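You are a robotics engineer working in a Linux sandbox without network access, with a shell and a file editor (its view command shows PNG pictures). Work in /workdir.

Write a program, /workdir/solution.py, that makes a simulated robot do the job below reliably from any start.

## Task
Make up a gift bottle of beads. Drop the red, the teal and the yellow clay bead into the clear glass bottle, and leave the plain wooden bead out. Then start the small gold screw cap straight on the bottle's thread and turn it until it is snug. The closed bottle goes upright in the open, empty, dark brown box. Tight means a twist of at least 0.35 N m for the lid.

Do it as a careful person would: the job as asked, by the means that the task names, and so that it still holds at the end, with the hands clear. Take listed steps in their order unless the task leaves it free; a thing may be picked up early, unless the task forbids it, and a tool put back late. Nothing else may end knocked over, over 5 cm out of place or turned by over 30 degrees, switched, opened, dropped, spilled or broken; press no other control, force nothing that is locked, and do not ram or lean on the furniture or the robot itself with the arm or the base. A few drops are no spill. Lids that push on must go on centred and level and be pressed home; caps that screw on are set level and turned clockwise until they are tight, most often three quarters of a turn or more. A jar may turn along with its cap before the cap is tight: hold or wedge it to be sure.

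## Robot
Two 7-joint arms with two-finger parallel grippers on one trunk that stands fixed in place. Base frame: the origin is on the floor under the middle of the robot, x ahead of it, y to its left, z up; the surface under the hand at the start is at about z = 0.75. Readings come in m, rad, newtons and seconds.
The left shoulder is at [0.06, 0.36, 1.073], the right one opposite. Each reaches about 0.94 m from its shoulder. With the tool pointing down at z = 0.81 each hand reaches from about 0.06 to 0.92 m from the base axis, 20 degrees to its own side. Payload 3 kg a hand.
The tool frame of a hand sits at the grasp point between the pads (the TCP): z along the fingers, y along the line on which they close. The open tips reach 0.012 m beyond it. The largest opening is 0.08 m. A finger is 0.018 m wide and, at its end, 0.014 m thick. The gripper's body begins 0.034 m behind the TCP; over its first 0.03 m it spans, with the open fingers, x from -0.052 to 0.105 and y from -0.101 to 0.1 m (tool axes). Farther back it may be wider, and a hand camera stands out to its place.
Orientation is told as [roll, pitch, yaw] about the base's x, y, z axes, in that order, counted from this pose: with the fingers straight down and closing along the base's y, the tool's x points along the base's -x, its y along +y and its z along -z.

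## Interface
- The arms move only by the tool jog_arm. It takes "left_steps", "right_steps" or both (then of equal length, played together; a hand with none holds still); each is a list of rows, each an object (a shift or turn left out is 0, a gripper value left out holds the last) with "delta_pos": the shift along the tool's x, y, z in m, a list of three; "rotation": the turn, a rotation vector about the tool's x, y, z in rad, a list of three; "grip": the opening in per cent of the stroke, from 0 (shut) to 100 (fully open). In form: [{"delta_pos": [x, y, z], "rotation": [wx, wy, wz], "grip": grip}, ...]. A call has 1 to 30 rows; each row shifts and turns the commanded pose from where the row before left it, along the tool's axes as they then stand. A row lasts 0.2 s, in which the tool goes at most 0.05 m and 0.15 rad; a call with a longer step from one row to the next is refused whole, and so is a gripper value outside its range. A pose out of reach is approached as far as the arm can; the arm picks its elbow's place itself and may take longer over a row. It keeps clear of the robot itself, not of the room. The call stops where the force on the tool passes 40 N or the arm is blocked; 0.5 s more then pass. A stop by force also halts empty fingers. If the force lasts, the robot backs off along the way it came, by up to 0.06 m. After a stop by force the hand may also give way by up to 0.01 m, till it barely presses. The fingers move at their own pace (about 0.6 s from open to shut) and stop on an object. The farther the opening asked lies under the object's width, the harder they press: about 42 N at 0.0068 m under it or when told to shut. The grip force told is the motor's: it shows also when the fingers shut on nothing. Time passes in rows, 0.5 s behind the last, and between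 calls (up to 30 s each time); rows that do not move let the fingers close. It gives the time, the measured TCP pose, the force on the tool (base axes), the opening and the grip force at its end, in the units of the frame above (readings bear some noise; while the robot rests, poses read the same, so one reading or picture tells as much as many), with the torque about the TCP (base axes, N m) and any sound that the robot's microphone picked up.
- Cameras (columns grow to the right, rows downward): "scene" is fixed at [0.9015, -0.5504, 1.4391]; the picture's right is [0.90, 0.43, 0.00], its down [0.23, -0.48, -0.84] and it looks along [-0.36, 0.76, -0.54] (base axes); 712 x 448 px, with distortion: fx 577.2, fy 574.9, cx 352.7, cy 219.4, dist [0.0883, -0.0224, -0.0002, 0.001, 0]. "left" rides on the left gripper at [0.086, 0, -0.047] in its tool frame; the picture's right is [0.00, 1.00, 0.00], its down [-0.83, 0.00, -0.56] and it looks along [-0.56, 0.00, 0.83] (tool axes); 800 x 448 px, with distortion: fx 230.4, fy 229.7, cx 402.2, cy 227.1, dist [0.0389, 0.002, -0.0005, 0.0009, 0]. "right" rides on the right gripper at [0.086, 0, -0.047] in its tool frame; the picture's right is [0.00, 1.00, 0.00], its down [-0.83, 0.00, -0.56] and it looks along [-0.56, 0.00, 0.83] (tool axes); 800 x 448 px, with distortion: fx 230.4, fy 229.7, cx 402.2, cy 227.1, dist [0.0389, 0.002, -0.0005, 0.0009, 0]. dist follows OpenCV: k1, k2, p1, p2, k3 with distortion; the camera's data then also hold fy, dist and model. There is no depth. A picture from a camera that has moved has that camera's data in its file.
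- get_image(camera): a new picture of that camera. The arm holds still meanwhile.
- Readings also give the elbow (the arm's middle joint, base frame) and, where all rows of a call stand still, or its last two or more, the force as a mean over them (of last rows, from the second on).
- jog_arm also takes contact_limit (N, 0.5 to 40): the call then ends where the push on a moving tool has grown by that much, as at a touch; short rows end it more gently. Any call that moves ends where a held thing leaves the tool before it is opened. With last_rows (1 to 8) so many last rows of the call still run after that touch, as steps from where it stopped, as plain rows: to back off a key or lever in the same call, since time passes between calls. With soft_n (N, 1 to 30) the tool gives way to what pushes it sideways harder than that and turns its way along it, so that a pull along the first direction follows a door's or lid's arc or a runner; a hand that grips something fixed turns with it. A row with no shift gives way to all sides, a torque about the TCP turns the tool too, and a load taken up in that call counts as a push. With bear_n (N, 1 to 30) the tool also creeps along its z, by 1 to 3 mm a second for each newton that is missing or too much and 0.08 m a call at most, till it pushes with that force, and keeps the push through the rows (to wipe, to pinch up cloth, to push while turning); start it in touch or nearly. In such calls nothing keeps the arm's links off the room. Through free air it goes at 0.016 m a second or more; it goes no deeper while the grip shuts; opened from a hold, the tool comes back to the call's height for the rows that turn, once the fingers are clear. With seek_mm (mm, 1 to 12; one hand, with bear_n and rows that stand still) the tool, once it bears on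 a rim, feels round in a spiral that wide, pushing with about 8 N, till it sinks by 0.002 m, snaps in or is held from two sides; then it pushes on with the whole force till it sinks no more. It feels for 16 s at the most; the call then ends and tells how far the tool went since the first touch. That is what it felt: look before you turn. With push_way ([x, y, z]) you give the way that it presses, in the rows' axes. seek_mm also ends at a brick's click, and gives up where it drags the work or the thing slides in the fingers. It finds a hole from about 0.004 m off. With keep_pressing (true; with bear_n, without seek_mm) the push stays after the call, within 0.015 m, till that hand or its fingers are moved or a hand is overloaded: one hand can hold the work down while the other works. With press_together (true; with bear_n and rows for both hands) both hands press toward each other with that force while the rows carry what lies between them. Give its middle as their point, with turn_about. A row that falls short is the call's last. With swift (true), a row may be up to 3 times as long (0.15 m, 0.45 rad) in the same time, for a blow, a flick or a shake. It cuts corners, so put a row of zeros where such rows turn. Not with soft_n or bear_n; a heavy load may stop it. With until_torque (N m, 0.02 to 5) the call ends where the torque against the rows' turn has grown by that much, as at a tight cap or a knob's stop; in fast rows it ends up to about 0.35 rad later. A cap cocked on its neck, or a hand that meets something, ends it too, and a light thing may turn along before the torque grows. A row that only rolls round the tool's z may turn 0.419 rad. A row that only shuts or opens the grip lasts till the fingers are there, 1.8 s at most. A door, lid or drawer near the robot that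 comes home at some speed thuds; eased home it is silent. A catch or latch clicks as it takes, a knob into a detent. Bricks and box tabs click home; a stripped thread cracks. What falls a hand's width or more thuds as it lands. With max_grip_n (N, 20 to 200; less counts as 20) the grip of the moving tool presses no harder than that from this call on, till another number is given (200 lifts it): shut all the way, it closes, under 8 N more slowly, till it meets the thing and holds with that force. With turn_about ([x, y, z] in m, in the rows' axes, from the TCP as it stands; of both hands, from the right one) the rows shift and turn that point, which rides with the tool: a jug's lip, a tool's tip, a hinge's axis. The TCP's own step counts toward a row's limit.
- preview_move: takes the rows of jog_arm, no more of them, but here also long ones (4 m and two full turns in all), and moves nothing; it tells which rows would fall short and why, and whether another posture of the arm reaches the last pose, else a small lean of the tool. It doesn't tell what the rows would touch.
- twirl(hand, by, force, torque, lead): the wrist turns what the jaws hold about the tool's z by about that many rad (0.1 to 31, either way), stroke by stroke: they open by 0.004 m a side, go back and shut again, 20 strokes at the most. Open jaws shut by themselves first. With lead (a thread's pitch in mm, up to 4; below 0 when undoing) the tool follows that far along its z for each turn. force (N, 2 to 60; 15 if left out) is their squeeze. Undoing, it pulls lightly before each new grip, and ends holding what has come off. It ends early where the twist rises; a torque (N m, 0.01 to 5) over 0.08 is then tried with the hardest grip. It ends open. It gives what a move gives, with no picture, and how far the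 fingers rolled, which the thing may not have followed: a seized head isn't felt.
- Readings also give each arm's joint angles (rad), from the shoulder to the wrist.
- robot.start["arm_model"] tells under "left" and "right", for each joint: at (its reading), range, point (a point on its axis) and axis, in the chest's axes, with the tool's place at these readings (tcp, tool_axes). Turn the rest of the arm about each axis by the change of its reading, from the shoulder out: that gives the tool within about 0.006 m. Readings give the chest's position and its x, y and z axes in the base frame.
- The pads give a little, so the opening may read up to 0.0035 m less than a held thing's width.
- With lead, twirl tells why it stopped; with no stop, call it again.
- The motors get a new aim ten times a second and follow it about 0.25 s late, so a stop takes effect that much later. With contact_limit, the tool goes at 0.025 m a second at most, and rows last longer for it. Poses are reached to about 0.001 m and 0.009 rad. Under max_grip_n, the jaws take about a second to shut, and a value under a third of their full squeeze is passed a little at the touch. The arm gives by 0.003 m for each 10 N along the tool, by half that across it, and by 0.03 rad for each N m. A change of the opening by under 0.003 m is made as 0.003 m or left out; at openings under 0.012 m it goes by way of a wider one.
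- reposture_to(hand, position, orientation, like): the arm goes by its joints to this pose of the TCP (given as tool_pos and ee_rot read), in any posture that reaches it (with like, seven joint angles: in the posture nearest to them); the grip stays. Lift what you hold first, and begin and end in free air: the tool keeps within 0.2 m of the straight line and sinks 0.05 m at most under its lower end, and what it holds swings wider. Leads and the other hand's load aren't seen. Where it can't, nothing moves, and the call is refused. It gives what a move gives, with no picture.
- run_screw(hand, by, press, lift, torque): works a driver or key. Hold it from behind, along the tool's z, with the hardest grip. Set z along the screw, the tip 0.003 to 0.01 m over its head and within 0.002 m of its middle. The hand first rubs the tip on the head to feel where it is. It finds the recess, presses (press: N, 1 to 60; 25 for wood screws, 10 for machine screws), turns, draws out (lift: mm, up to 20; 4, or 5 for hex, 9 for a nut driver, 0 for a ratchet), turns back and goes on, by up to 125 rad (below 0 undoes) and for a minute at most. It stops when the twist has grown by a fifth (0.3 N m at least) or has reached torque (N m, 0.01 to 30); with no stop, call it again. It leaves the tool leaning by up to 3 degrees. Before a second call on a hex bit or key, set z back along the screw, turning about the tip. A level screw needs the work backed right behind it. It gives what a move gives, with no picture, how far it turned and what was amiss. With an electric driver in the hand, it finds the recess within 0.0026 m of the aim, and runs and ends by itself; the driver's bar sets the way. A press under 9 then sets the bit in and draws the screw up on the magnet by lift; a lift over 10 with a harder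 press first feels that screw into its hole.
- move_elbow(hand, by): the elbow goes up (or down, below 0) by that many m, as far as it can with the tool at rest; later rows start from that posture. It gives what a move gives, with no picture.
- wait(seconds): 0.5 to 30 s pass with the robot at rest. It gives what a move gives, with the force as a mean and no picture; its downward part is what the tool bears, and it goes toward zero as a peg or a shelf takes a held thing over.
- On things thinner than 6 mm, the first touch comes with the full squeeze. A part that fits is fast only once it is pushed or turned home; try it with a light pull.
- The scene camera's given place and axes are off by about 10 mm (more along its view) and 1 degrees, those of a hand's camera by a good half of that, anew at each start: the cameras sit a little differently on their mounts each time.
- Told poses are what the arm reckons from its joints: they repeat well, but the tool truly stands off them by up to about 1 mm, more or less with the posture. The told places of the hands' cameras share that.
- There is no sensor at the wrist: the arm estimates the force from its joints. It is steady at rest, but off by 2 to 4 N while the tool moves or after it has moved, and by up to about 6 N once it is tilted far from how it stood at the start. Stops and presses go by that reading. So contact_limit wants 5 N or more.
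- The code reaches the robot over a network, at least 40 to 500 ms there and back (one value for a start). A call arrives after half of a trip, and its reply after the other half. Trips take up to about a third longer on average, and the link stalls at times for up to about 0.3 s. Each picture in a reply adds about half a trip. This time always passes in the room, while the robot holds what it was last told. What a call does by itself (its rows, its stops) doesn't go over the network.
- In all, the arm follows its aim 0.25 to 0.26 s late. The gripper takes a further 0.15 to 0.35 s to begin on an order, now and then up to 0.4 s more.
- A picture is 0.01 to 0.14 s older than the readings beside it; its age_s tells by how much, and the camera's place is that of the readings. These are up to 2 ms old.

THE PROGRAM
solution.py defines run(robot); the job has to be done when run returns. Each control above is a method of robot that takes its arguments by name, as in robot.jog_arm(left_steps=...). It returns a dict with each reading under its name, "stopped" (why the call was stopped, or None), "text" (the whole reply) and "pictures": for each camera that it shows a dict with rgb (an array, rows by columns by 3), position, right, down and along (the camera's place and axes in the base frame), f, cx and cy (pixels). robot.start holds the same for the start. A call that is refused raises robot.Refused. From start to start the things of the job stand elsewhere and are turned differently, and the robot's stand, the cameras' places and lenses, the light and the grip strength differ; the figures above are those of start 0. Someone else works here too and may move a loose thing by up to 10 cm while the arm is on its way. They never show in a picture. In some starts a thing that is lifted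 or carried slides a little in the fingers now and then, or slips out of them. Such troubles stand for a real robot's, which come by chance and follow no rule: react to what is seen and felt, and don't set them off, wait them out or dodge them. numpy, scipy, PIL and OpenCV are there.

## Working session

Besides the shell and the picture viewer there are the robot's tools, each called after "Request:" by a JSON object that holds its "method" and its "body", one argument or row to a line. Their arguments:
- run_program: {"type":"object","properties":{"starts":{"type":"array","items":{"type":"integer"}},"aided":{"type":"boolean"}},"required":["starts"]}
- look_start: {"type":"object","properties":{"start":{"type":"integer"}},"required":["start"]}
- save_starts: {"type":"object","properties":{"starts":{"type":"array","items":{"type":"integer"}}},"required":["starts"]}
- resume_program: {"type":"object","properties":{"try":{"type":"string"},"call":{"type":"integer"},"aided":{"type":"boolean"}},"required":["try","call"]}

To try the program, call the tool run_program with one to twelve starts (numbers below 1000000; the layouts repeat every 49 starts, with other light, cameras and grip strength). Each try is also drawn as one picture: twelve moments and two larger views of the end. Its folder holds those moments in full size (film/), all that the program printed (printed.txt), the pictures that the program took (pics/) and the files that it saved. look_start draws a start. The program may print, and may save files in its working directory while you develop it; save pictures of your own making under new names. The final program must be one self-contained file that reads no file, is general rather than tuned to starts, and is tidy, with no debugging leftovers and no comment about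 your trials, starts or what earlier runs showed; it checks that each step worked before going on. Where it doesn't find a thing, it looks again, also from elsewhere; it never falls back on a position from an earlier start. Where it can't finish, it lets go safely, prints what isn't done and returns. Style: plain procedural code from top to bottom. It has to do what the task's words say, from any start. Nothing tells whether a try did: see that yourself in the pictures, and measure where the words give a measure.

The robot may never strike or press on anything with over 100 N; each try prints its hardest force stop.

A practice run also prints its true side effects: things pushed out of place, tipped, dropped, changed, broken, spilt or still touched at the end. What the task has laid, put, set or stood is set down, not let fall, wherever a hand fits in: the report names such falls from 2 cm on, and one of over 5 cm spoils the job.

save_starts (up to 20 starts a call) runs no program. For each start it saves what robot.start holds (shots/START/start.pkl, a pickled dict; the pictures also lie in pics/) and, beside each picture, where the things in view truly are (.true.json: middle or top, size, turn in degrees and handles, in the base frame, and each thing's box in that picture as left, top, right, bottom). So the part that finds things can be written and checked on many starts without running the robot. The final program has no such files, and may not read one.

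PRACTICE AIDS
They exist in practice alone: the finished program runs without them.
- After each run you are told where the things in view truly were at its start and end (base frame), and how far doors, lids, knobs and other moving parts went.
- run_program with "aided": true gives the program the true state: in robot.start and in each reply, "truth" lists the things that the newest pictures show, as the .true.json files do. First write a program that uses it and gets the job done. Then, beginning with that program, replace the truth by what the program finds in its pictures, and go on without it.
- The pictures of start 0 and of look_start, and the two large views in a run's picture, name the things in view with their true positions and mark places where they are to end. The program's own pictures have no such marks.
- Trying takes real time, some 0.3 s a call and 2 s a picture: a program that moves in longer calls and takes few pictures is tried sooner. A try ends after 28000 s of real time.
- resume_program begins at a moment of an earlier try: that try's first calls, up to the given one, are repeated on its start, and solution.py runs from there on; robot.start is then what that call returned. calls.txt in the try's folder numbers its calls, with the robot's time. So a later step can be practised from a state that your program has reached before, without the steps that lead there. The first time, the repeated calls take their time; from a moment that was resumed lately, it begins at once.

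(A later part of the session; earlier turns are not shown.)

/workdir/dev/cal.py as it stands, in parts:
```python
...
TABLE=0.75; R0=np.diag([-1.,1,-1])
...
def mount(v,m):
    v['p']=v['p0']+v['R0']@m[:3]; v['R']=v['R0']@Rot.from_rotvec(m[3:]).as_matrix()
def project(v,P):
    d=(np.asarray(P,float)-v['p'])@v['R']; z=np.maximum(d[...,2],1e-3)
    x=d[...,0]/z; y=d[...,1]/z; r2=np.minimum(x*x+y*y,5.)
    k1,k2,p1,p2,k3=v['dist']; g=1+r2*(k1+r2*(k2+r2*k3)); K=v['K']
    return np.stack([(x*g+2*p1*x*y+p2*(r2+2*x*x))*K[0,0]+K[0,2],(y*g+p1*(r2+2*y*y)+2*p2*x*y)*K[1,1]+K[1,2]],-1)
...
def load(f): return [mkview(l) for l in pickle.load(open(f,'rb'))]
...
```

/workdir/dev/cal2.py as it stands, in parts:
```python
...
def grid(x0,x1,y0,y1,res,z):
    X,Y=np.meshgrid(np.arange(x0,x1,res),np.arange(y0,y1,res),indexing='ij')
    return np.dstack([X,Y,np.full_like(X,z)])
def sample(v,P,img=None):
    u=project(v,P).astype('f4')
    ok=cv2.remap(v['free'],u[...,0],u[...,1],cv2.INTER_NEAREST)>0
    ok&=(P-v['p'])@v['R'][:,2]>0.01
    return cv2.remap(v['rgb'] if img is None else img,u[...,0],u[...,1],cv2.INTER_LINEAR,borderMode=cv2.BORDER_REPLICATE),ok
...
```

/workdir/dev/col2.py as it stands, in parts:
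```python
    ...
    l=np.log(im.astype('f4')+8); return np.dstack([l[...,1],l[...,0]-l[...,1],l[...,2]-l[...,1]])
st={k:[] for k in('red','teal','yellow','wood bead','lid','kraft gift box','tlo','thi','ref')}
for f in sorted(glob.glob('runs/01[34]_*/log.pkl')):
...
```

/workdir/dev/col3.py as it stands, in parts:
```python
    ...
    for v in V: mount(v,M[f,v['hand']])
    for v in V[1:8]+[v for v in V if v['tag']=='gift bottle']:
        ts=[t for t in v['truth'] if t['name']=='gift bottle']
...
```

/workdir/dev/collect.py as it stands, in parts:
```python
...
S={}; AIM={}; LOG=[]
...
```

View /workdir/dev/m.png

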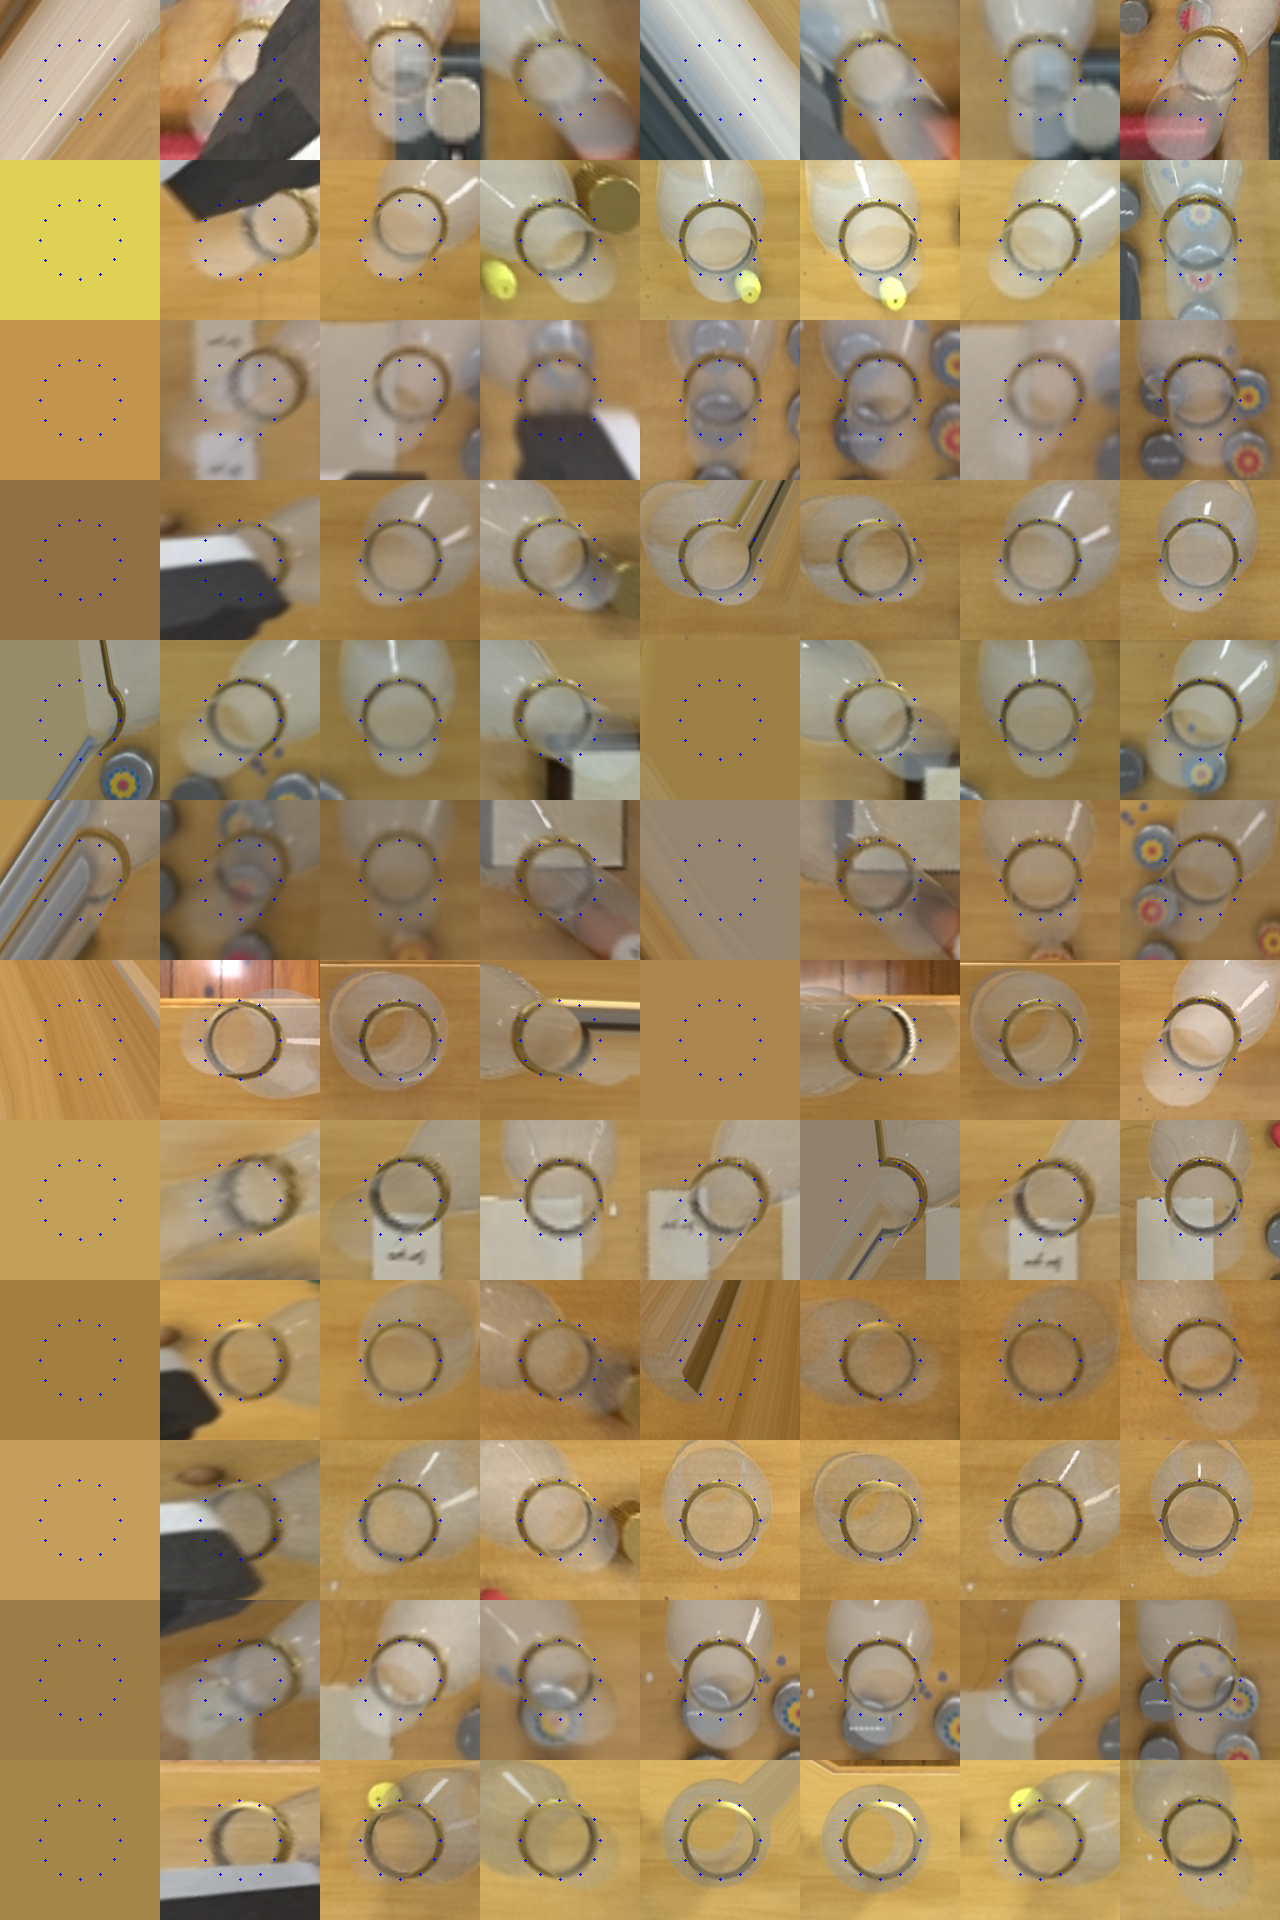

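```bash
cd /workdir; cat > dev/cal3.py <<'E'
from cal2 import grid,sample
from cal import *
def feat(im):
    l=np.log(im.astype('f4')+8); return np.dstack([l[...,1],l[...,0]-l[...,1],l[...,2]-l[...,1]])
def steep(v,G):
    d=G-v['p']; return -d[...,2]/np.linalg.norm(d,axis=-1)
def tint(v):
    G=grid(0.56,0.76,-0.5,0.5,0.004,TABLE); im,ok=sample(v,G); F=feat(v['rgb']); v['F']=F-np.median(feat(im)[ok&(steep(v,G)>0.45)],0)
BEADS={'red':(0.69,0.55,0.25,0.2),'teal':(-0.83,0.58,0.3,0.2),'yellow':(-0.2,-0.24,0.1,0.22)}
def disc(r0,r1,res):
    n=int(r1/res)+1; d=np.hypot(*np.mgrid[-n:n+1,-n:n+1])*res; k=((d>=r0)&(d<=r1)).astype('f4'); return k/k.sum()
def find_bead(v,name,near=None,reach=0.13):
    res=0.001; G=grid(0.5,0.92,-0.65,0.55,res,0.758) if near is None else grid(near[0]-reach,near[0]+reach,near[1]-reach,near[1]+reach,res,0.758)
    F,ok=sample(v,G,v['F']); a,b,sa,sb=BEADS[name]
    m=np.exp(-(((F[...,1]-a)/sa)**2+((F[...,2]-b)/sb)**2)**2).astype('f4')
    s=cv2.filter2D(m,-1,disc(0,0.008,res))-2*cv2.filter2D(m,-1,disc(0.016,0.022,res))
    s[(cv2.erode(ok.astype('u1'),np.ones((25,25),'u1'))==0)|(steep(v,G)<0.5)]=0
    i=np.unravel_index(s.argmax(),s.shape)
    w=(np.linalg.norm(G-G[i],axis=2)<0.022)*m
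    return (G*w[...,None]).sum((0,1))/max(w.sum(),1e-9),float(s[i])
def calibrate(views,verbose=False,usebeads=True):
    res=0.001; G=grid(0.5,0.95,-0.55,0.55,res,TABLE); m=np.zeros(6)
    for v in views: mount(v,m)
    found=[{n:find_bead(v,n) for n in BEADS} for v in views]
    B=[]
    for i in range(len(views)):
        for j in range(i):
            for n in BEADS:
                (p,s),(q,t)=found[i][n],found[j][n]
                if min(s,t)>0.6 and np.linalg.norm(p-q)<0.04 and usebeads: B.append((i,j,((p-views[i]['p'])@views[i]['R'])[None],((q-views[j]['p'])@views[j]['R'])[None],0.758))
    for it in range(3):
        flat=[]
        for v in views if it else []:
            mount(v,m); im,ok=sample(v,G); ok&=steep(v,G)>0.45
            g=np.log(im.astype('f4').sum(2)+30)
            g=cv2.GaussianBlur(g,(0,0),1.2)-cv2.GaussianBlur(g,(0,0),7)
            flat.append((np.clip(128+127*np.tanh(g*10),0,255).astype('u1'),cv2.erode(ok.astype('u1'),np.ones((21,21),'u1'))))
        M=list(B)
        for i,(a,oka) in enumerate(flat):
            for j,(b,okb) in enumerate(flat[:i]):
                p=cv2.goodFeaturesToTrack(a,300,0.003,12,mask=oka&okb,blockSize=9)
                if p is None: continue
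                kw=dict(winSize=(25,25),maxLevel=2 if it==1 else 0)
                q,s1,_=cv2.calcOpticalFlowPyrLK(a,b,p,None,**kw); back,s2,_=cv2.calcOpticalFlowPyrLK(b,a,q,None,**kw)
                ok=(s1&s2)[:,0].astype(bool)&(np.linalg.norm(back-p,axis=2)[:,0]<0.5)&(np.linalg.norm(q-p,axis=2)[:,0]<25)
                rays=[(G[0,0]+np.c_[w[ok,0,::-1]*res,np.zeros(ok.sum())]-v['p'])@v['R'] for w,v in((p,views[i]),(q,views[j]))]
                M.append((i,j,*rays,TABLE))
        if not M: continue
        def hit(v,r,z):
            d=r@v['R'].T; return v['p'][:2]+d[:,:2]*((z-v['p'][2])/d[:,2:])
        def resid(x,dz=0):
            for v in views: mount(v,x)
            return np.vstack([hit(views[i],a,z+dz)-hit(views[j],b,z+dz) for i,j,a,b,z in M])
        x=m.copy(); e=resid(x,0.01)-resid(x); e/=np.linalg.norm(e,axis=1)[:,None]+1e-12
        T=np.stack([e,e[:,::-1]*[1,-1]],1)
        def rs(x): return np.einsum('nij,nj->ni',T,resid(x))
        isb=np.arange(len(e))<len(B)
        for scale in ((0.02,0.01,0.004),(0.004,0.002,0.001),(0.001,0.0007))[it]:
            for k in range(3):
                r=rs(x); w=1/(1+r**2/(scale**2+isb[:,None]*0.002**2))**2; w[:,0]*=w[:,1]; w[isb]*=WB
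                J=np.stack([(rs(x+1e-5*u)-r).ravel()/1e-5 for u in np.eye(6)],1); W=w.ravel()
                prior=np.diag(1/np.r_[[0.005]*3,[0.01]*3]**2)*0.002**2
                x=x-np.linalg.solve(J.T@(J*W[:,None])+prior,J.T@(W*r.ravel())+prior@x)
        m=x; r=np.linalg.norm(resid(x),axis=1)
        if verbose: print(it,(x*1e3).round(1),len(B),len(r),(r<0.001).sum())
        if it==LAST: break
    return m
if __name__=='__main__':
  for LAST,WB,ub in((0,5,True),(2,5,False),(2,5,True),(2,20,True)):
    out={}; E=[]
    for f in sorted(glob.glob('runs/01[34]_*/log.pkl')):
        V=load(f); beads=[t['centre'] for t in V[3]['truth'] if t['name']=='clay bead']
        for v in V: tint(v)
        for h in('left','right'):
            out[f,h]=m=calibrate([v for v in V if v['hand']==h and v['tag']=='survey'],False,ub)
            es=[]
            for v in V:
                if v['hand']!=h: continue
                mount(v,m)
                for n,c in zip(BEADS,beads):
                    p,s=find_bead(v,n,c,0.04)
                    if s>0.6 and steep(v,p)>0.6: es.append(np.linalg.norm((p-c)[:2]))
            E.append(np.sqrt(np.mean(np.square(es))))
    print(LAST,WB,ub,(np.array(E)*1e3).round(1),np.mean(E))
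    if (LAST,WB,ub)==(2,5,True): pickle.dump(out,open('dev/mounts.pkl','wb'))
E
time python dev/cal3.py
```

```text
0 5 True [0.9 1.3 0.6 2.2 1.6 1.3 0.4 1.5 0.9 0.6 1.8 0.9 0.7 0.7 1.4 1.8 0.7 1.5
 3.2 0.6 1.  1.3 1.6 0.5] 0.0012094820217049933
2 5 False [4.5 1.2 5.6 1.6 3.5 1.6 1.1 1.9 0.8 0.5 3.7 1.1 0.9 0.9 1.3 2.5 0.8 1.5
 0.5 0.4 2.  1.3 1.8 0.5] 0.0017191304959431229
2 5 True [0.9 1.2 0.4 1.7 1.9 1.3 0.4 1.5 0.7 0.5 1.2 1.  0.9 0.8 1.3 2.  0.7 1.4
 0.7 0.5 0.5 1.3 1.8 0.5] 0.0010487964108093363
2 20 True [0.9 1.2 0.6 1.8 1.7 1.3 0.4 1.4 0.5 0.6 1.3 0.9 1.  0.7 1.4 1.8 0.8 1.4
 0.6 0.6 0.5 1.3 1.8 0.5] 0.001046154720252309
real	2m21.331s
user	2m7.338s
sys	0m21.293s
```

```bash
cd /workdir; cat > dev/busy.py <<'E'
from cal3 import *
M=pickle.load(open('dev/mounts.pkl','rb'))
rows=[]
for f in sorted(glob.glob('runs/01[34]_*/log.pkl'))[::2]:
    V=load(f)[:8]
    G=grid(0.42,1.05,-0.62,0.62,0.002,0.756); S=[];I=[]
    for v in V:
        mount(v,M[f,v['hand']]); tint(v)
        F,ok=sample(v,G,v['F']); ok&=steep(v,G)>0.5; F=F.copy(); F[~ok]=np.nan; S.append(F)
        im=sample(v,G)[0].astype('f4'); im[~ok]=np.nan; I.append(im)
    F=np.nan_to_num(np.nanmedian(S,0),nan=1); im=np.nan_to_num(np.nanmedian(I,0)).astype('u1')
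    A=[]
    for Fv in S:
        u=np.clip(128+100*np.nan_to_num(Fv),0,255).astype('u1'); bg=(cv2.medianBlur(u,31).astype('f4')-128)/100
        d=cv2.GaussianBlur(np.nan_to_num(Fv),(0,0),1)-bg; a=np.linalg.norm(d/[0.2,0.06,0.08],axis=2); a[np.isnan(Fv[...,0])]=np.nan; A.append(a)
    A=np.nan_to_num(np.nanmedian(A,0),nan=3)
    o=cv2.applyColorMap(np.clip(A*100,0,255).astype('u1'),cv2.COLORMAP_JET)
    rows.append(np.hstack([im[...,::-1],o]))
cv2.imwrite('dev/m.png',np.vstack(rows))
E
python dev/busy.py 2>/dev/null
```

```text
(no output)
```

View /workdir/dev/m.png

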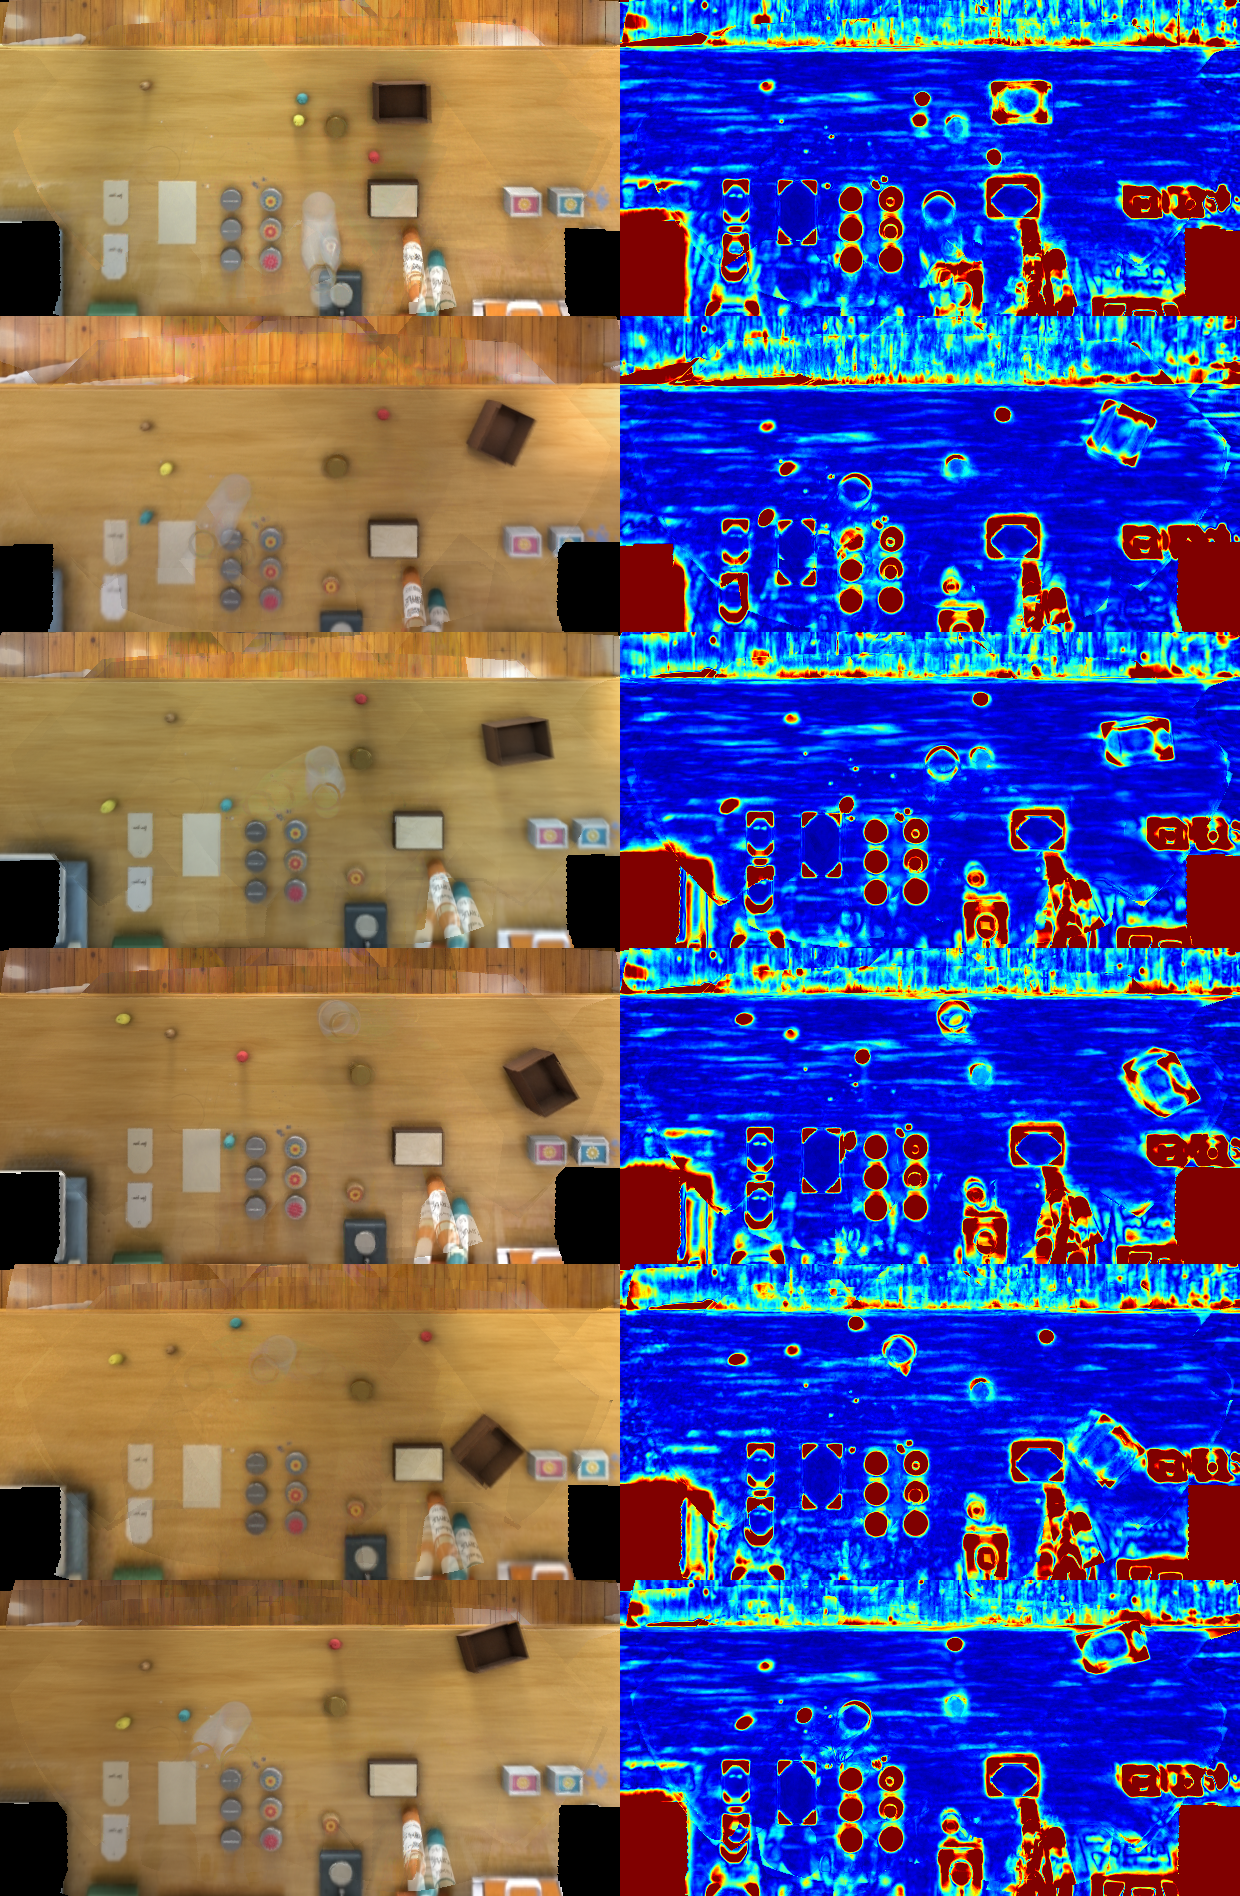

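```bash
cd /workdir; cat > dev/det.py <<'E'
from cal import *
RING_Z=0.8615
def plane(lo,hi,step,z):
    X,Y=np.meshgrid(np.arange(lo[0],hi[0],step),np.arange(lo[1],hi[1],step),indexing='ij')
    return np.dstack([X,Y,np.full_like(X,z)]).astype('f4')
def around(c,r,step,z): return plane(np.subtract(c[:2],r),np.add(c[:2],r+step/2),step,z)
def sample(v,P):
    u=project(v,P).astype('f4')
    return cv2.remap(v['tone'],u[...,0],u[...,1],cv2.INTER_LINEAR,borderValue=(np.nan,)*3)
def steep(v,G):
    d=G-v['p']; return -d[...,2]/np.linalg.norm(d,axis=-1)
def tint(v):
    l=np.log(v['rgb'].astype('f4')+8); v['tone']=np.dstack([l[...,1],l[...,0]-l[...,1],l[...,2]-l[...,1]]); v['tone'][v['free']==0]=np.nan
    G=plane((0.56,-0.5),(0.76,0.5),0.004,TABLE); v['tone']-=np.nanmedian(sample(v,G)[steep(v,G)>0.45],0)
def like(F,a,b,sa,sb): return np.nan_to_num(np.exp(-(((F[...,1]-a)/sa)**2+((F[...,2]-b)/sb)**2)**2)).astype('f4')
def disc(r0,r1,res):
    n=int(r1/res)+1; d=np.hypot(*np.mgrid[-n:n+1,-n:n+1])*res; k=((d>=r0)&(d<=r1)).astype('f4'); return k/k.sum()
def best(v,G,s,ex=None):
    s=np.where(steep(v,G)>0.5,s,0)
    if ex is not None: s=np.where(np.linalg.norm(G[...,:2]-ex[:2],axis=2)<ex[2],0,s)
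    i=np.unravel_index(s.argmax(),s.shape); return G[i].astype(float),float(s[i])
def rays(n): a=np.arange(n)*2*np.pi/n; return np.c_[np.cos(a),np.sin(a),0*a]
BEADS={'red':(0.69,0.55,0.25,0.2),'teal':(-0.83,0.58,0.3,0.2),'yellow':(-0.2,-0.24,0.1,0.22)}
def find_bead(v,name,lo,hi,ex=None):
    G=plane(lo,hi,0.001,0.758); F=sample(v,G); m=like(F,*BEADS[name])
    s=cv2.filter2D(m,-1,disc(0,0.008,0.001))-2*cv2.filter2D(np.where(np.isnan(F[...,0]),1,m),-1,disc(0.017,0.022,0.001))
    p,s=best(v,G,s,ex)
    w=(np.linalg.norm(G-p,axis=2)<0.022)*m+1e-12
    return (G*w[...,None]).sum((0,1))/w.sum(),s
def ring_score(v,G,n):
    s=0
    for d in rays(n):
        a,b,c=[sample(v,G+r*d)@np.float32([1,0,1]) for r in(0.0145,0.0185,0.0225)]
        s=s+np.nan_to_num(np.tanh((np.minimum(a,c)-b)/0.12))
    return s/n
def find_ring(v,lo,hi,ex=None):
    G=plane(lo,hi,0.002,RING_Z); p,s=best(v,G,ring_score(v,G,20),ex)
    G=around(p,0.003,0.0002,RING_Z); return best(v,G,cv2.GaussianBlur(ring_score(v,G,60),(0,0),2))
def edge(v,P,d,h,gap):
    P=P.copy(); P[...,2]=np.where((v['p']-P)@d>0,TABLE,TABLE+h)
    return np.nan_to_num(sample(v,P+gap*d)[...,0]-sample(v,P-gap*d)[...,0])
def cap_score(v,G,n,gap):
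    return sum(np.tanh(edge(v,G+0.02*d,d,0.016,gap)/0.1) for d in rays(n))/n
def find_cap(v,lo,hi,ex=None):
    G=plane(lo,hi,0.002,0.766); F=sample(v,G)
    gold=cv2.filter2D(like(F,-0.04,-0.04,0.14,0.17),-1,disc(0,0.016,0.002))
    p,s=best(v,G,gold**2*cap_score(v,G,16,0.004),ex)
    G=around(p,0.005,0.00025,0.766); return best(v,G,cv2.GaussianBlur(cap_score(v,G,48,0.0015),(0,0),2))[0],s
def box_score(v,G,yaw,gap):
    s=0
    for k in range(4):
        d=np.array([np.cos(yaw+k*np.pi/2),np.sin(yaw+k*np.pi/2),0]); out,half=((0.05,0.0375),(0.0375,0.05))[k%2]
        for t in np.linspace(-0.85,0.85,6): s=s+np.tanh(edge(v,G+out*d+t*half*np.array([-d[1],d[0],0]),d,0.03,gap)/0.5)
    return s/24
def find_box(v,lo,hi,ex=None):
    G=plane(lo,hi,0.003,0.765); F=sample(v,G)
    p,s=best(v,G,cv2.filter2D(like(F,0.1,0.25,0.2,0.2)*(F[...,0]<-0.25),-1,disc(0,0.036,0.003)),ex)
    yaw=0
    for r,step,turn,gap in((0.027,0.003,np.pi/2,0.006),(0.005,0.0005,0.12,0.003),(0.0015,0.00025,0.03,0.0018)):
        G=around(p,r,step,0.765)
        (p,e),yaw=max(((best(v,G,box_score(v,G,y,gap)),y) for y in yaw+np.linspace(-turn,turn,19 if turn>1 else 9)),key=lambda t:t[0][1])
        if gap==0.003: fit=e
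    return np.r_[p,yaw],s*fit
def find(v,n,lo=(0.5,-0.65),hi=(0.93,0.6),ex=None):
    return find_bead(v,n,lo,hi,ex) if n in BEADS else {'bottle':find_ring,'cap':find_cap,'box':find_box}[n](v,lo,hi,ex)
if __name__=='__main__':
    M=pickle.load(open('dev/mounts.pkl','rb')); R={}; T={}
    for f in sorted(glob.glob('runs/01[34]_*/log.pkl')):
        V=load(f); th={}
        for n,t in zip(BEADS,[t for t in V[3]['truth'] if t['name']=='clay bead']): th[n]=t
        names={'gift bottle':'bottle','lid':'cap','kraft gift box':'box'}
        for v in V[::-1]: th.update({names[t['name']]:t for t in v['truth'] if t['name'] in names})
        for i,v in enumerate(V):
            th.update({names[t['name']]:t for t in v['truth'] if t['name'] in names})
            mount(v,M[f,v['hand']]); tint(v)
            for n in sys.argv[1:]:
                c=np.array(th[n]['centre']); t0=time.time()
                p,s=find(v,n,c-0.03,c+0.03); q,t=find(v,n,ex=np.r_[c[:2],0.09 if n=='box' else 0.03]); T[n]=time.time()-t0
                c[2]=p[2]; vis=not np.isnan(sample(v,(c+rays(12)*(0.06 if n=='box' else 0.025))[None])).any()
                ye=(np.degrees(p[3])-th[n]['yaw']+90)%180-90 if n=='box' else 0
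                R.setdefault(n,[]).append((f[5:-8],i,vis,steep(v,c),s,*(p[:2]-c[:2])*1e3,t,*q[:2],ye,*(c-v['p'])[:2]/np.linalg.norm((c-v['p'])[:2])))
    np.set_printoptions(precision=2,suppress=True,linewidth=200)
    for n,r in R.items():
        a=np.array([x[2:] for x in r],float); k=(a[:,0]>0)&(a[:,1]>0.6); e=np.hypot(a[k,3],a[k,4])
        print(n,k.sum(),'t',round(T[n],2),'score',np.percentile(a[k,2],[0,2,10,50]),'err',np.percentile(e,[50,90,98,100]),'radial',np.median((a[k,3:5]*a[k,-2:]).sum(1)).round(2),'false',np.percentile(a[:,5],[50,90,98,100]),'yaw',np.percentile(abs(a[k,8]),[50,90,100]))
        for x in sorted([x for x,kk in zip(r,k) if kk],key=lambda x:x[4])[:4]: print('  low',x[:2],np.array(x[3:7]))
        for x in sorted([x for x,kk in zip(r,k) if kk],key=lambda x:-np.hypot(x[5],x[6]))[:3]: print('  err',x[:2],np.array(x[3:7]))
        for x in sorted(r,key=lambda x:-x[7])[:3]: print('  false',x[:2],np.array(x[7:10]))
E
(python dev/det.py red teal yellow box > dev/o1.txt 2>&1 & python dev/det.py bottle cap > dev/o2.txt 2>&1; wait); cat dev/o1.txt dev/o2.txt
```

```text
red 99 t 0.11 score [0.94 0.95 0.96 0.98] err [0.78 1.92 2.24 2.66] radial -0.01 false [0.02 0.29 0.43 0.51] yaw [0. 0. 0.]
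  low ('014_start7', 11) [ 0.66  0.94 -1.35  1.43]
  low ('014_start59', 4) [ 0.82  0.95 -0.9   0.12]
  low ('014_start59', 6) [ 0.96  0.95 -0.3   0.61]
  low ('013_start2', 2) [ 0.95  0.96  0.04 -0.38]
  err ('014_start6', 11) [0.76 1.   1.15 2.4 ]
  err ('014_start6', 7) [0.72 0.99 0.97 2.13]
  err ('014_start6', 5) [0.76 1.   1.35 1.79]
  false ('014_start6', 10) [ 0.51  0.93 -0.13]
  false ('014_start6', 5) [ 0.47  0.93 -0.13]
  false ('014_start61', 10) [ 0.43  0.88 -0.13]
teal 95 t 0.11 score [0.79 0.94 0.97 0.99] err [0.84 1.71 2.   3.03] radial -0.04 false [0.   0.93 1.   1.  ] yaw [0. 0. 0.]
  low ('014_start58', 0) [ 0.6   0.79 -1.05  0.08]
  low ('014_start58', 2) [0.69 0.93 0.08 0.85]
  low ('013_start2', 4) [ 0.93  0.95  1.16 -1.05]
  low ('013_start4', 4) [ 0.71  0.95 -1.4   0.  ]
  err ('014_start6', 11) [0.72 1.   0.76 2.93]
  err ('013_start4', 3) [ 0.62  0.99 -1.53  1.81]
  err ('014_start6', 12) [ 0.88  0.97 -0.49  1.88]
  false ('014_start59', 2) [1.   0.93 0.3 ]
  false ('014_start59', 0) [1.   0.93 0.3 ]
  false ('013_start5', 2) [1.   0.92 0.25]
yellow 77 t 0.11 score [0.36 0.52 0.87 0.96] err [ 1.23  2.29  7.2  10.71] radial 0.09 false [0.   0.01 0.06 0.35] yaw [0. 0. 0.]
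  low ('013_start2', 6) [ 0.75  0.36 10.68  0.81]
  low ('013_start2', 5) [0.75 0.49 8.76 3.87]
  low ('014_start8', 7) [ 0.84  0.56 -2.65 -4.2 ]
  low ('014_start8', 3) [ 0.84  0.7  -2.45 -4.37]
  err ('013_start2', 6) [ 0.75  0.36 10.68  0.81]
  err ('013_start2', 5) [0.75 0.49 8.76 3.87]
  err ('014_start8', 3) [ 0.84  0.7  -2.45 -4.37]
  false ('014_start6', 8) [0.35 0.88 0.46]
  false ('013_start0', 2) [0.18 0.51 0.03]
  false ('014_start60', 9) [0.11 0.82 0.56]
box 63 t 0.2 score [0.47 0.51 0.64 0.74] err [ 1.77  6.97 11.85 12.76] radial -0.84 false [0.08 0.15 0.2  0.4 ] yaw [0.56 1.51 2.44]
  low ('014_start61', 8) [ 0.86  0.47 -4.    2.5 ]
  low ('013_start0', 0) [ 0.86  0.51 10.5   2.  ]
  low ('014_start61', 0) [ 0.84  0.53 -1.75 -0.  ]
  low ('013_start2', 0) [ 0.82  0.54 -2.   -0.75]
  err ('013_start0', 12) [ 0.88  0.63 12.75  0.5 ]
  err ('013_start5', 9) [ 0.88  0.66 11.25 -4.25]
  err ('014_start7', 9) [ 0.87  0.57 11.    2.5 ]
  false ('014_start6', 5) [ 0.4   0.52 -0.4 ]
  false ('014_start6', 3) [ 0.36  0.5  -0.33]
  false ('014_start6', 7) [ 0.29  0.5  -0.36]
bottle 57 t 0.36 score [0.37 0.41 0.53 0.7 ] err [ 1.13  2.21  2.91 37.54] radial -0.58 false [0.17 0.34 0.44 0.53] yaw [0. 0. 0.]
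  low ('013_start0', 3) [ 0.61  0.37 25.   28.  ]
  low ('014_start8', 6) [ 0.99  0.39  1.4  -0.  ]
  low ('013_start5', 11) [ 0.88  0.49 -2.    0.2 ]
  low ('014_start1', 6) [ 0.62  0.49  0.8  -0.8 ]
  err ('013_start0', 3) [ 0.61  0.37 25.   28.  ]
  err ('014_start6', 10) [ 0.77  0.77 -1.    2.8 ]
  err ('013_start5', 4) [ 0.69  0.53 -0.6  -2.4 ]
  false ('014_start58', 7) [0.53 0.86 0.04]
  false ('014_start6', 3) [0.52 0.89 0.01]
  false ('014_start59', 3) [0.48 0.86 0.08]
cap 115 t 0.29 score [0.35 0.42 0.53 0.74] err [ 2.7   9.49 17.35 21.15] radial -0.74 false [0.4  0.47 0.49 0.55] yaw [0. 0. 0.]
  low ('014_start7', 4) [  0.62   0.35 -14.75  -7.75]
  low ('013_start5', 12) [ 0.62  0.39 21.   -2.5 ]
  low ('014_start59', 8) [ 0.71  0.41  2.5  11.  ]
  low ('014_start7', 11) [ 0.63  0.43  3.5  -0.5 ]
  err ('013_start5', 12) [ 0.62  0.39 21.   -2.5 ]
  err ('014_start8', 3) [ 0.88  0.5  -0.5  19.  ]
  err ('014_start58', 3) [ 0.89  0.56  2.25 17.25]
  false ('014_start7', 7) [0.55 0.67 0.02]
  false ('014_start8', 13) [ 0.5   0.68 -0.28]
  false ('014_start6', 2) [ 0.5   0.59 -0.07]
```

```bash
cd /workdir; cat > dev/vis.py <<'E'
from det import *
M=pickle.load(open('dev/mounts.pkl','rb'))
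name,r,z=sys.argv[1],float(sys.argv[2]),float(sys.argv[3]); rows=[]
for a in sys.argv[4:]:
    s,i=a.split(':'); f=glob.glob(f'runs/01[34]_start{s}/log.pkl')[0]; V=load(f); v=V[int(i)]; mount(v,M[f,v['hand']]); tint(v)
    t=[t for w in [v]+V for t in w['truth'] if t['name']==name][0]
    G=around(t['centre'],r,r/95,z)[:190,:190]; F=np.nan_to_num(sample(v,G)); u=project(v,G).astype('f4'); im=cv2.remap(v['rgb'],u[...,0],u[...,1],1)[...,::-1]
    g=lambda x,k: np.dstack([np.clip(128+k*x,0,255).astype('u1')]*3)
    rows.append(np.hstack([im,g(F[...,0],120),g(F[...,1],700),g(F[...,2],400)]))
cv2.imwrite('dev/m.png',np.vstack([np.hstack(rows[i:i+2]) for i in range(0,len(rows),2)]))
E
python dev/vis.py lid 0.05 0.766 7:4 5:12 59:8 8:3 58:3 7:7 0:10 2:10 4:10 60:10; cp dev/m.png dev/m1.png;  python dev/vis.py "kraft gift box" 0.09 0.78 0:12 5:9 7:9 61:8 0:0 2:9
```

```text
(no output)
```

View /workdir/dev/m1.png

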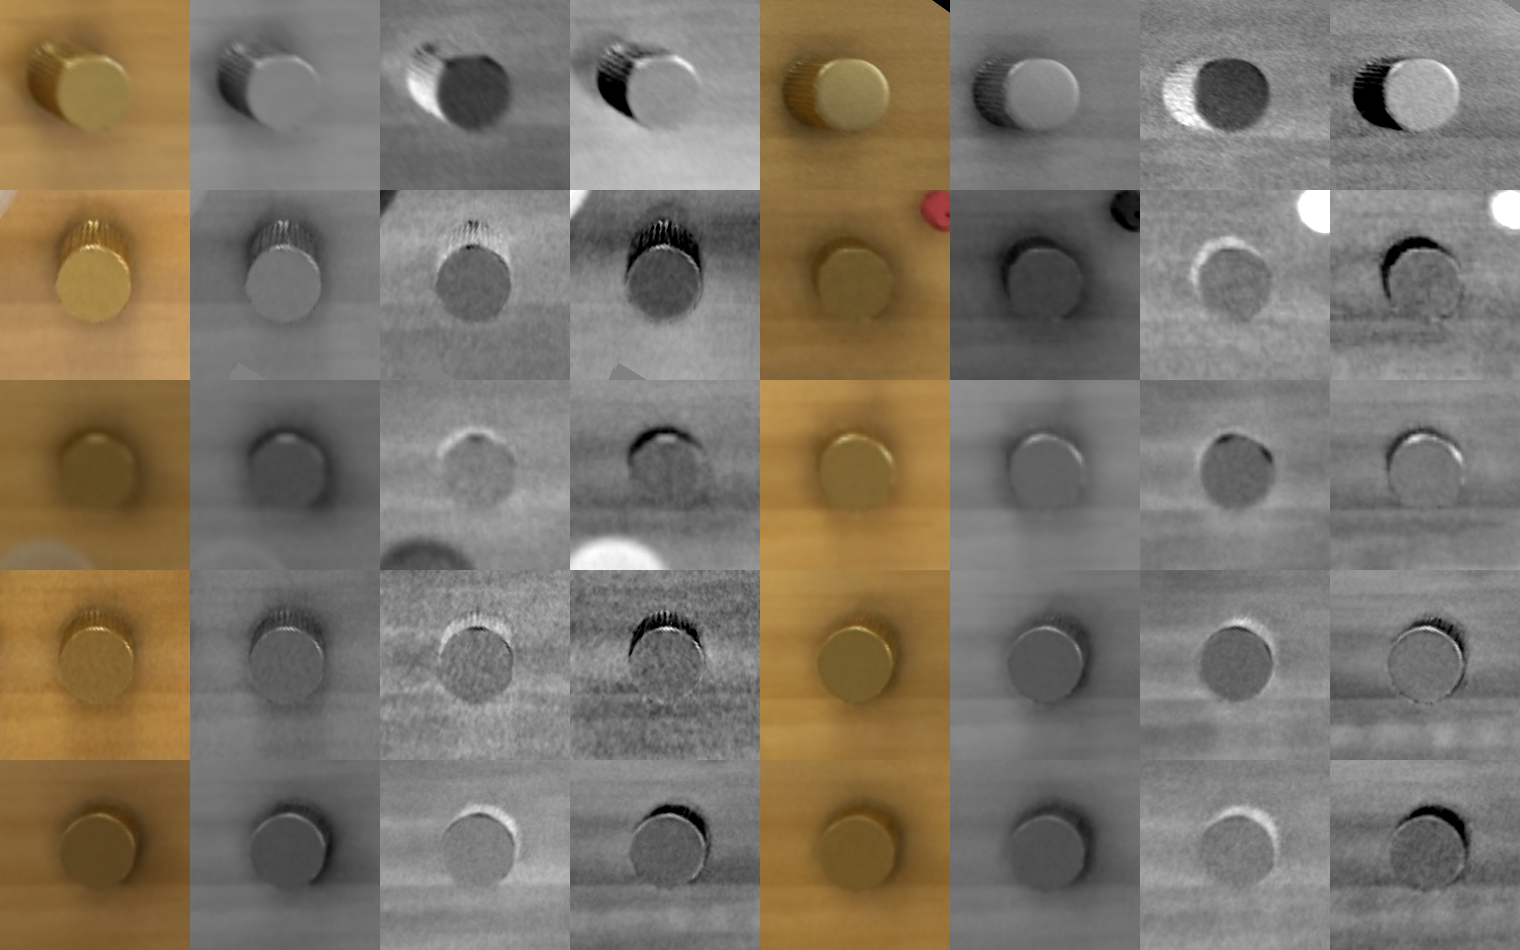

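View /workdir/dev/m.png

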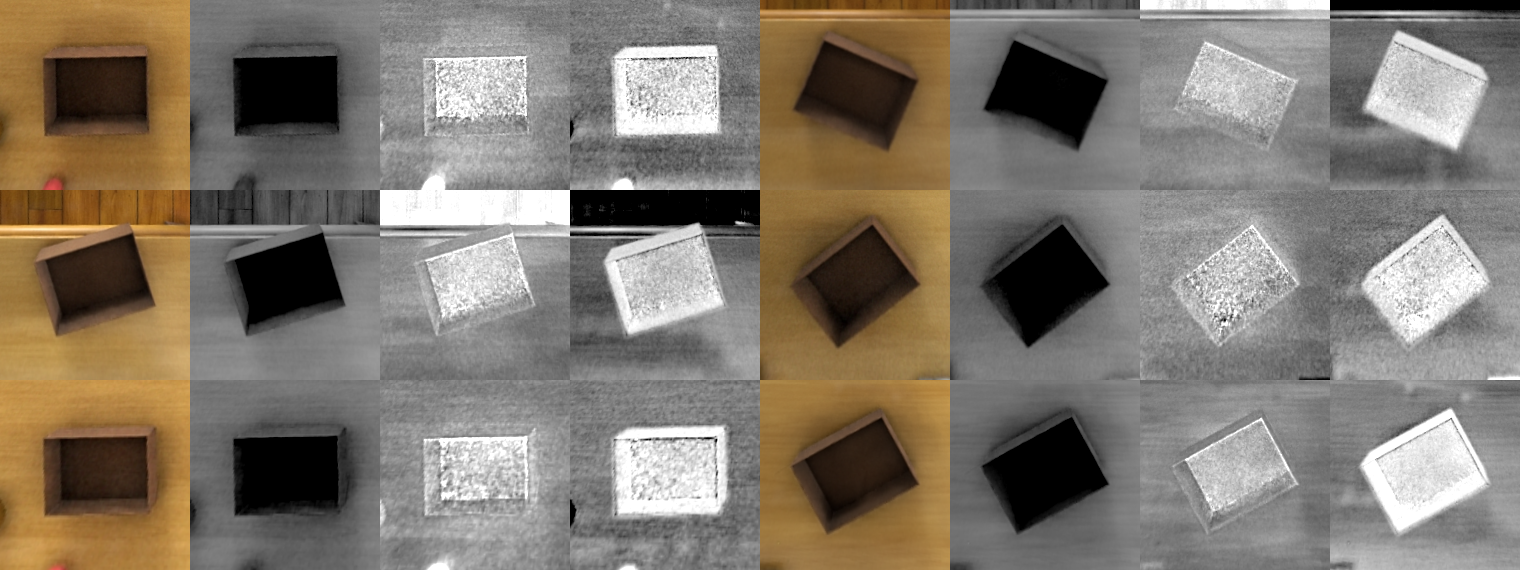

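```bash
cd /workdir; python - <<'E'
s=open('dev/det.py').read()
a=s.index('def edge('); b=s.index('def find(v,n')
s=s[:a]+'''def step_across(v,P,d,gap): return np.nan_to_num(sample(v,P+gap*d)-sample(v,P-gap*d))
def cap_score(v,G,n,gap):
    s=0
    for d in rays(n):
        e=step_across(v,G+CR*d,d,gap)
        s=s+0.6*np.tanh(e[...,1]/0.04)+0.4*np.tanh(np.hypot(e[...,0],e[...,2])/0.15)
    return s/n
CR=0.0195
def find_cap(v,lo,hi,ex=None):
    G=plane(lo,hi,0.002,0.766); F=sample(v,G); k=disc(0,0.015,0.002)
    gold=cv2.filter2D(like(F,-0.05,0.0,0.16,0.3),-1,k); Z=np.nan_to_num(F)
    rough=(cv2.filter2D(Z**2,-1,k)-cv2.filter2D(Z,-1,k)**2).sum(2)
    p,s=best(v,G,gold*np.exp(-rough/0.12**2)*cap_score(v,G,20,0.003),ex)
    G=around(p,0.004,0.00025,0.766); return best(v,G,cv2.GaussianBlur(cap_score(v,G,48,0.0018),(0,0),2))[0],s
def box_score(v,G,yaw,gap):
    s=0
    for k in range(4):
        d=np.array([np.cos(yaw+k*np.pi/2),np.sin(yaw+k*np.pi/2),0]); out,half=((0.05,0.0375),(0.0375,0.05))[k%2]
        near=(v['p']-G[len(G)//2,len(G)//2])@d>out
        for t in np.linspace(-0.85,0.85,6):
            P=G+out*d+t*half*np.array([-d[1],d[0],0])
            s=s+np.tanh(step_across(v,P-near*WALL*d,d,gap)[...,0]/0.6)-np.tanh(step_across(v,P-[0,0,near*0.03],d,gap)[...,2]/0.3)
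    return s/48
WALL=0.002
def find_box(v,lo,hi,ex=None):
    G=plane(lo,hi,0.003,0.78); F=sample(v,G)
    p,s=best(v,G,cv2.filter2D(like(F,0.1,0.25,0.2,0.2)*(F[...,0]<-0.25),-1,disc(0,0.036,0.003)),ex)
    yaw=0
    for r,step,turn,gap in((0.027,0.003,np.pi/2,0.005),(0.005,0.0005,0.12,0.003),(0.0015,0.00025,0.03,0.0018)):
        G=around(p,r,step,0.78)
        (p,e),yaw=max(((best(v,G,box_score(v,G,y,gap)),y) for y in yaw+np.linspace(-turn,turn,19 if turn>1 else 9)),key=lambda t:t[0][1])
        if gap==0.003: fit=e
    return np.r_[p,yaw],s*fit
'''+s[b:]
open('dev/det.py','w').write(s)
E
(python dev/det.py box > dev/o1.txt 2>&1 & python dev/det.py cap > dev/o2.txt 2>&1; wait); cat dev/o1.txt dev/o2.txt
```

```text
box 58 t 0.39 score [0.38 0.39 0.51 0.68] err [1.26 2.57 3.51 4.26] radial -0.9 false [0.05 0.09 0.12 0.18] yaw [0.42 0.85 1.3 ]
  low ('014_start60', 3) [ 0.61  0.38  0.25 -4.25]
  low ('014_start60', 0) [ 0.72  0.38 -2.    0.  ]
  low ('014_start8', 6) [ 0.61  0.42 -1.   -1.25]
  low ('014_start6', 1) [ 0.63  0.45 -1.25 -1.75]
  err ('014_start60', 3) [ 0.61  0.38  0.25 -4.25]
  err ('013_start4', 3) [ 0.64  0.58 -3.5  -0.75]
  err ('013_start4', 1) [ 0.73  0.55 -3.   -0.75]
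  false ('014_start6', 5) [ 0.18  0.52 -0.38]
  false ('014_start6', 3) [ 0.15  0.51 -0.34]
  false ('014_start6', 7) [ 0.15  0.51 -0.32]
cap 115 t 0.47 score [0.17 0.52 0.63 0.74] err [1.8  3.33 4.5  5.13] radial -1.48 false [0.35 0.4  0.43 0.45] yaw [0. 0. 0.]
  low ('014_start1', 6) [ 0.69  0.17 -0.5   0.25]
  low ('014_start1', 4) [ 0.6   0.44 -1.   -0.5 ]
  low ('014_start61', 3) [ 0.9   0.52 -1.25  1.  ]
  low ('014_start61', 7) [ 0.91  0.53 -1.25  1.25]
  err ('013_start4', 0) [ 0.69  0.69 -3.75  3.5 ]
  err ('014_start6', 0) [ 0.64  0.73 -2.75  3.75]
  err ('013_start4', 8) [ 0.65  0.77 -4.    2.25]
  false ('014_start61', 6) [ 0.45  0.9  -0.17]
  false ('014_start60', 3) [0.45 0.54 0.22]
  false ('013_start0', 0) [0.44 0.71 0.11]
```

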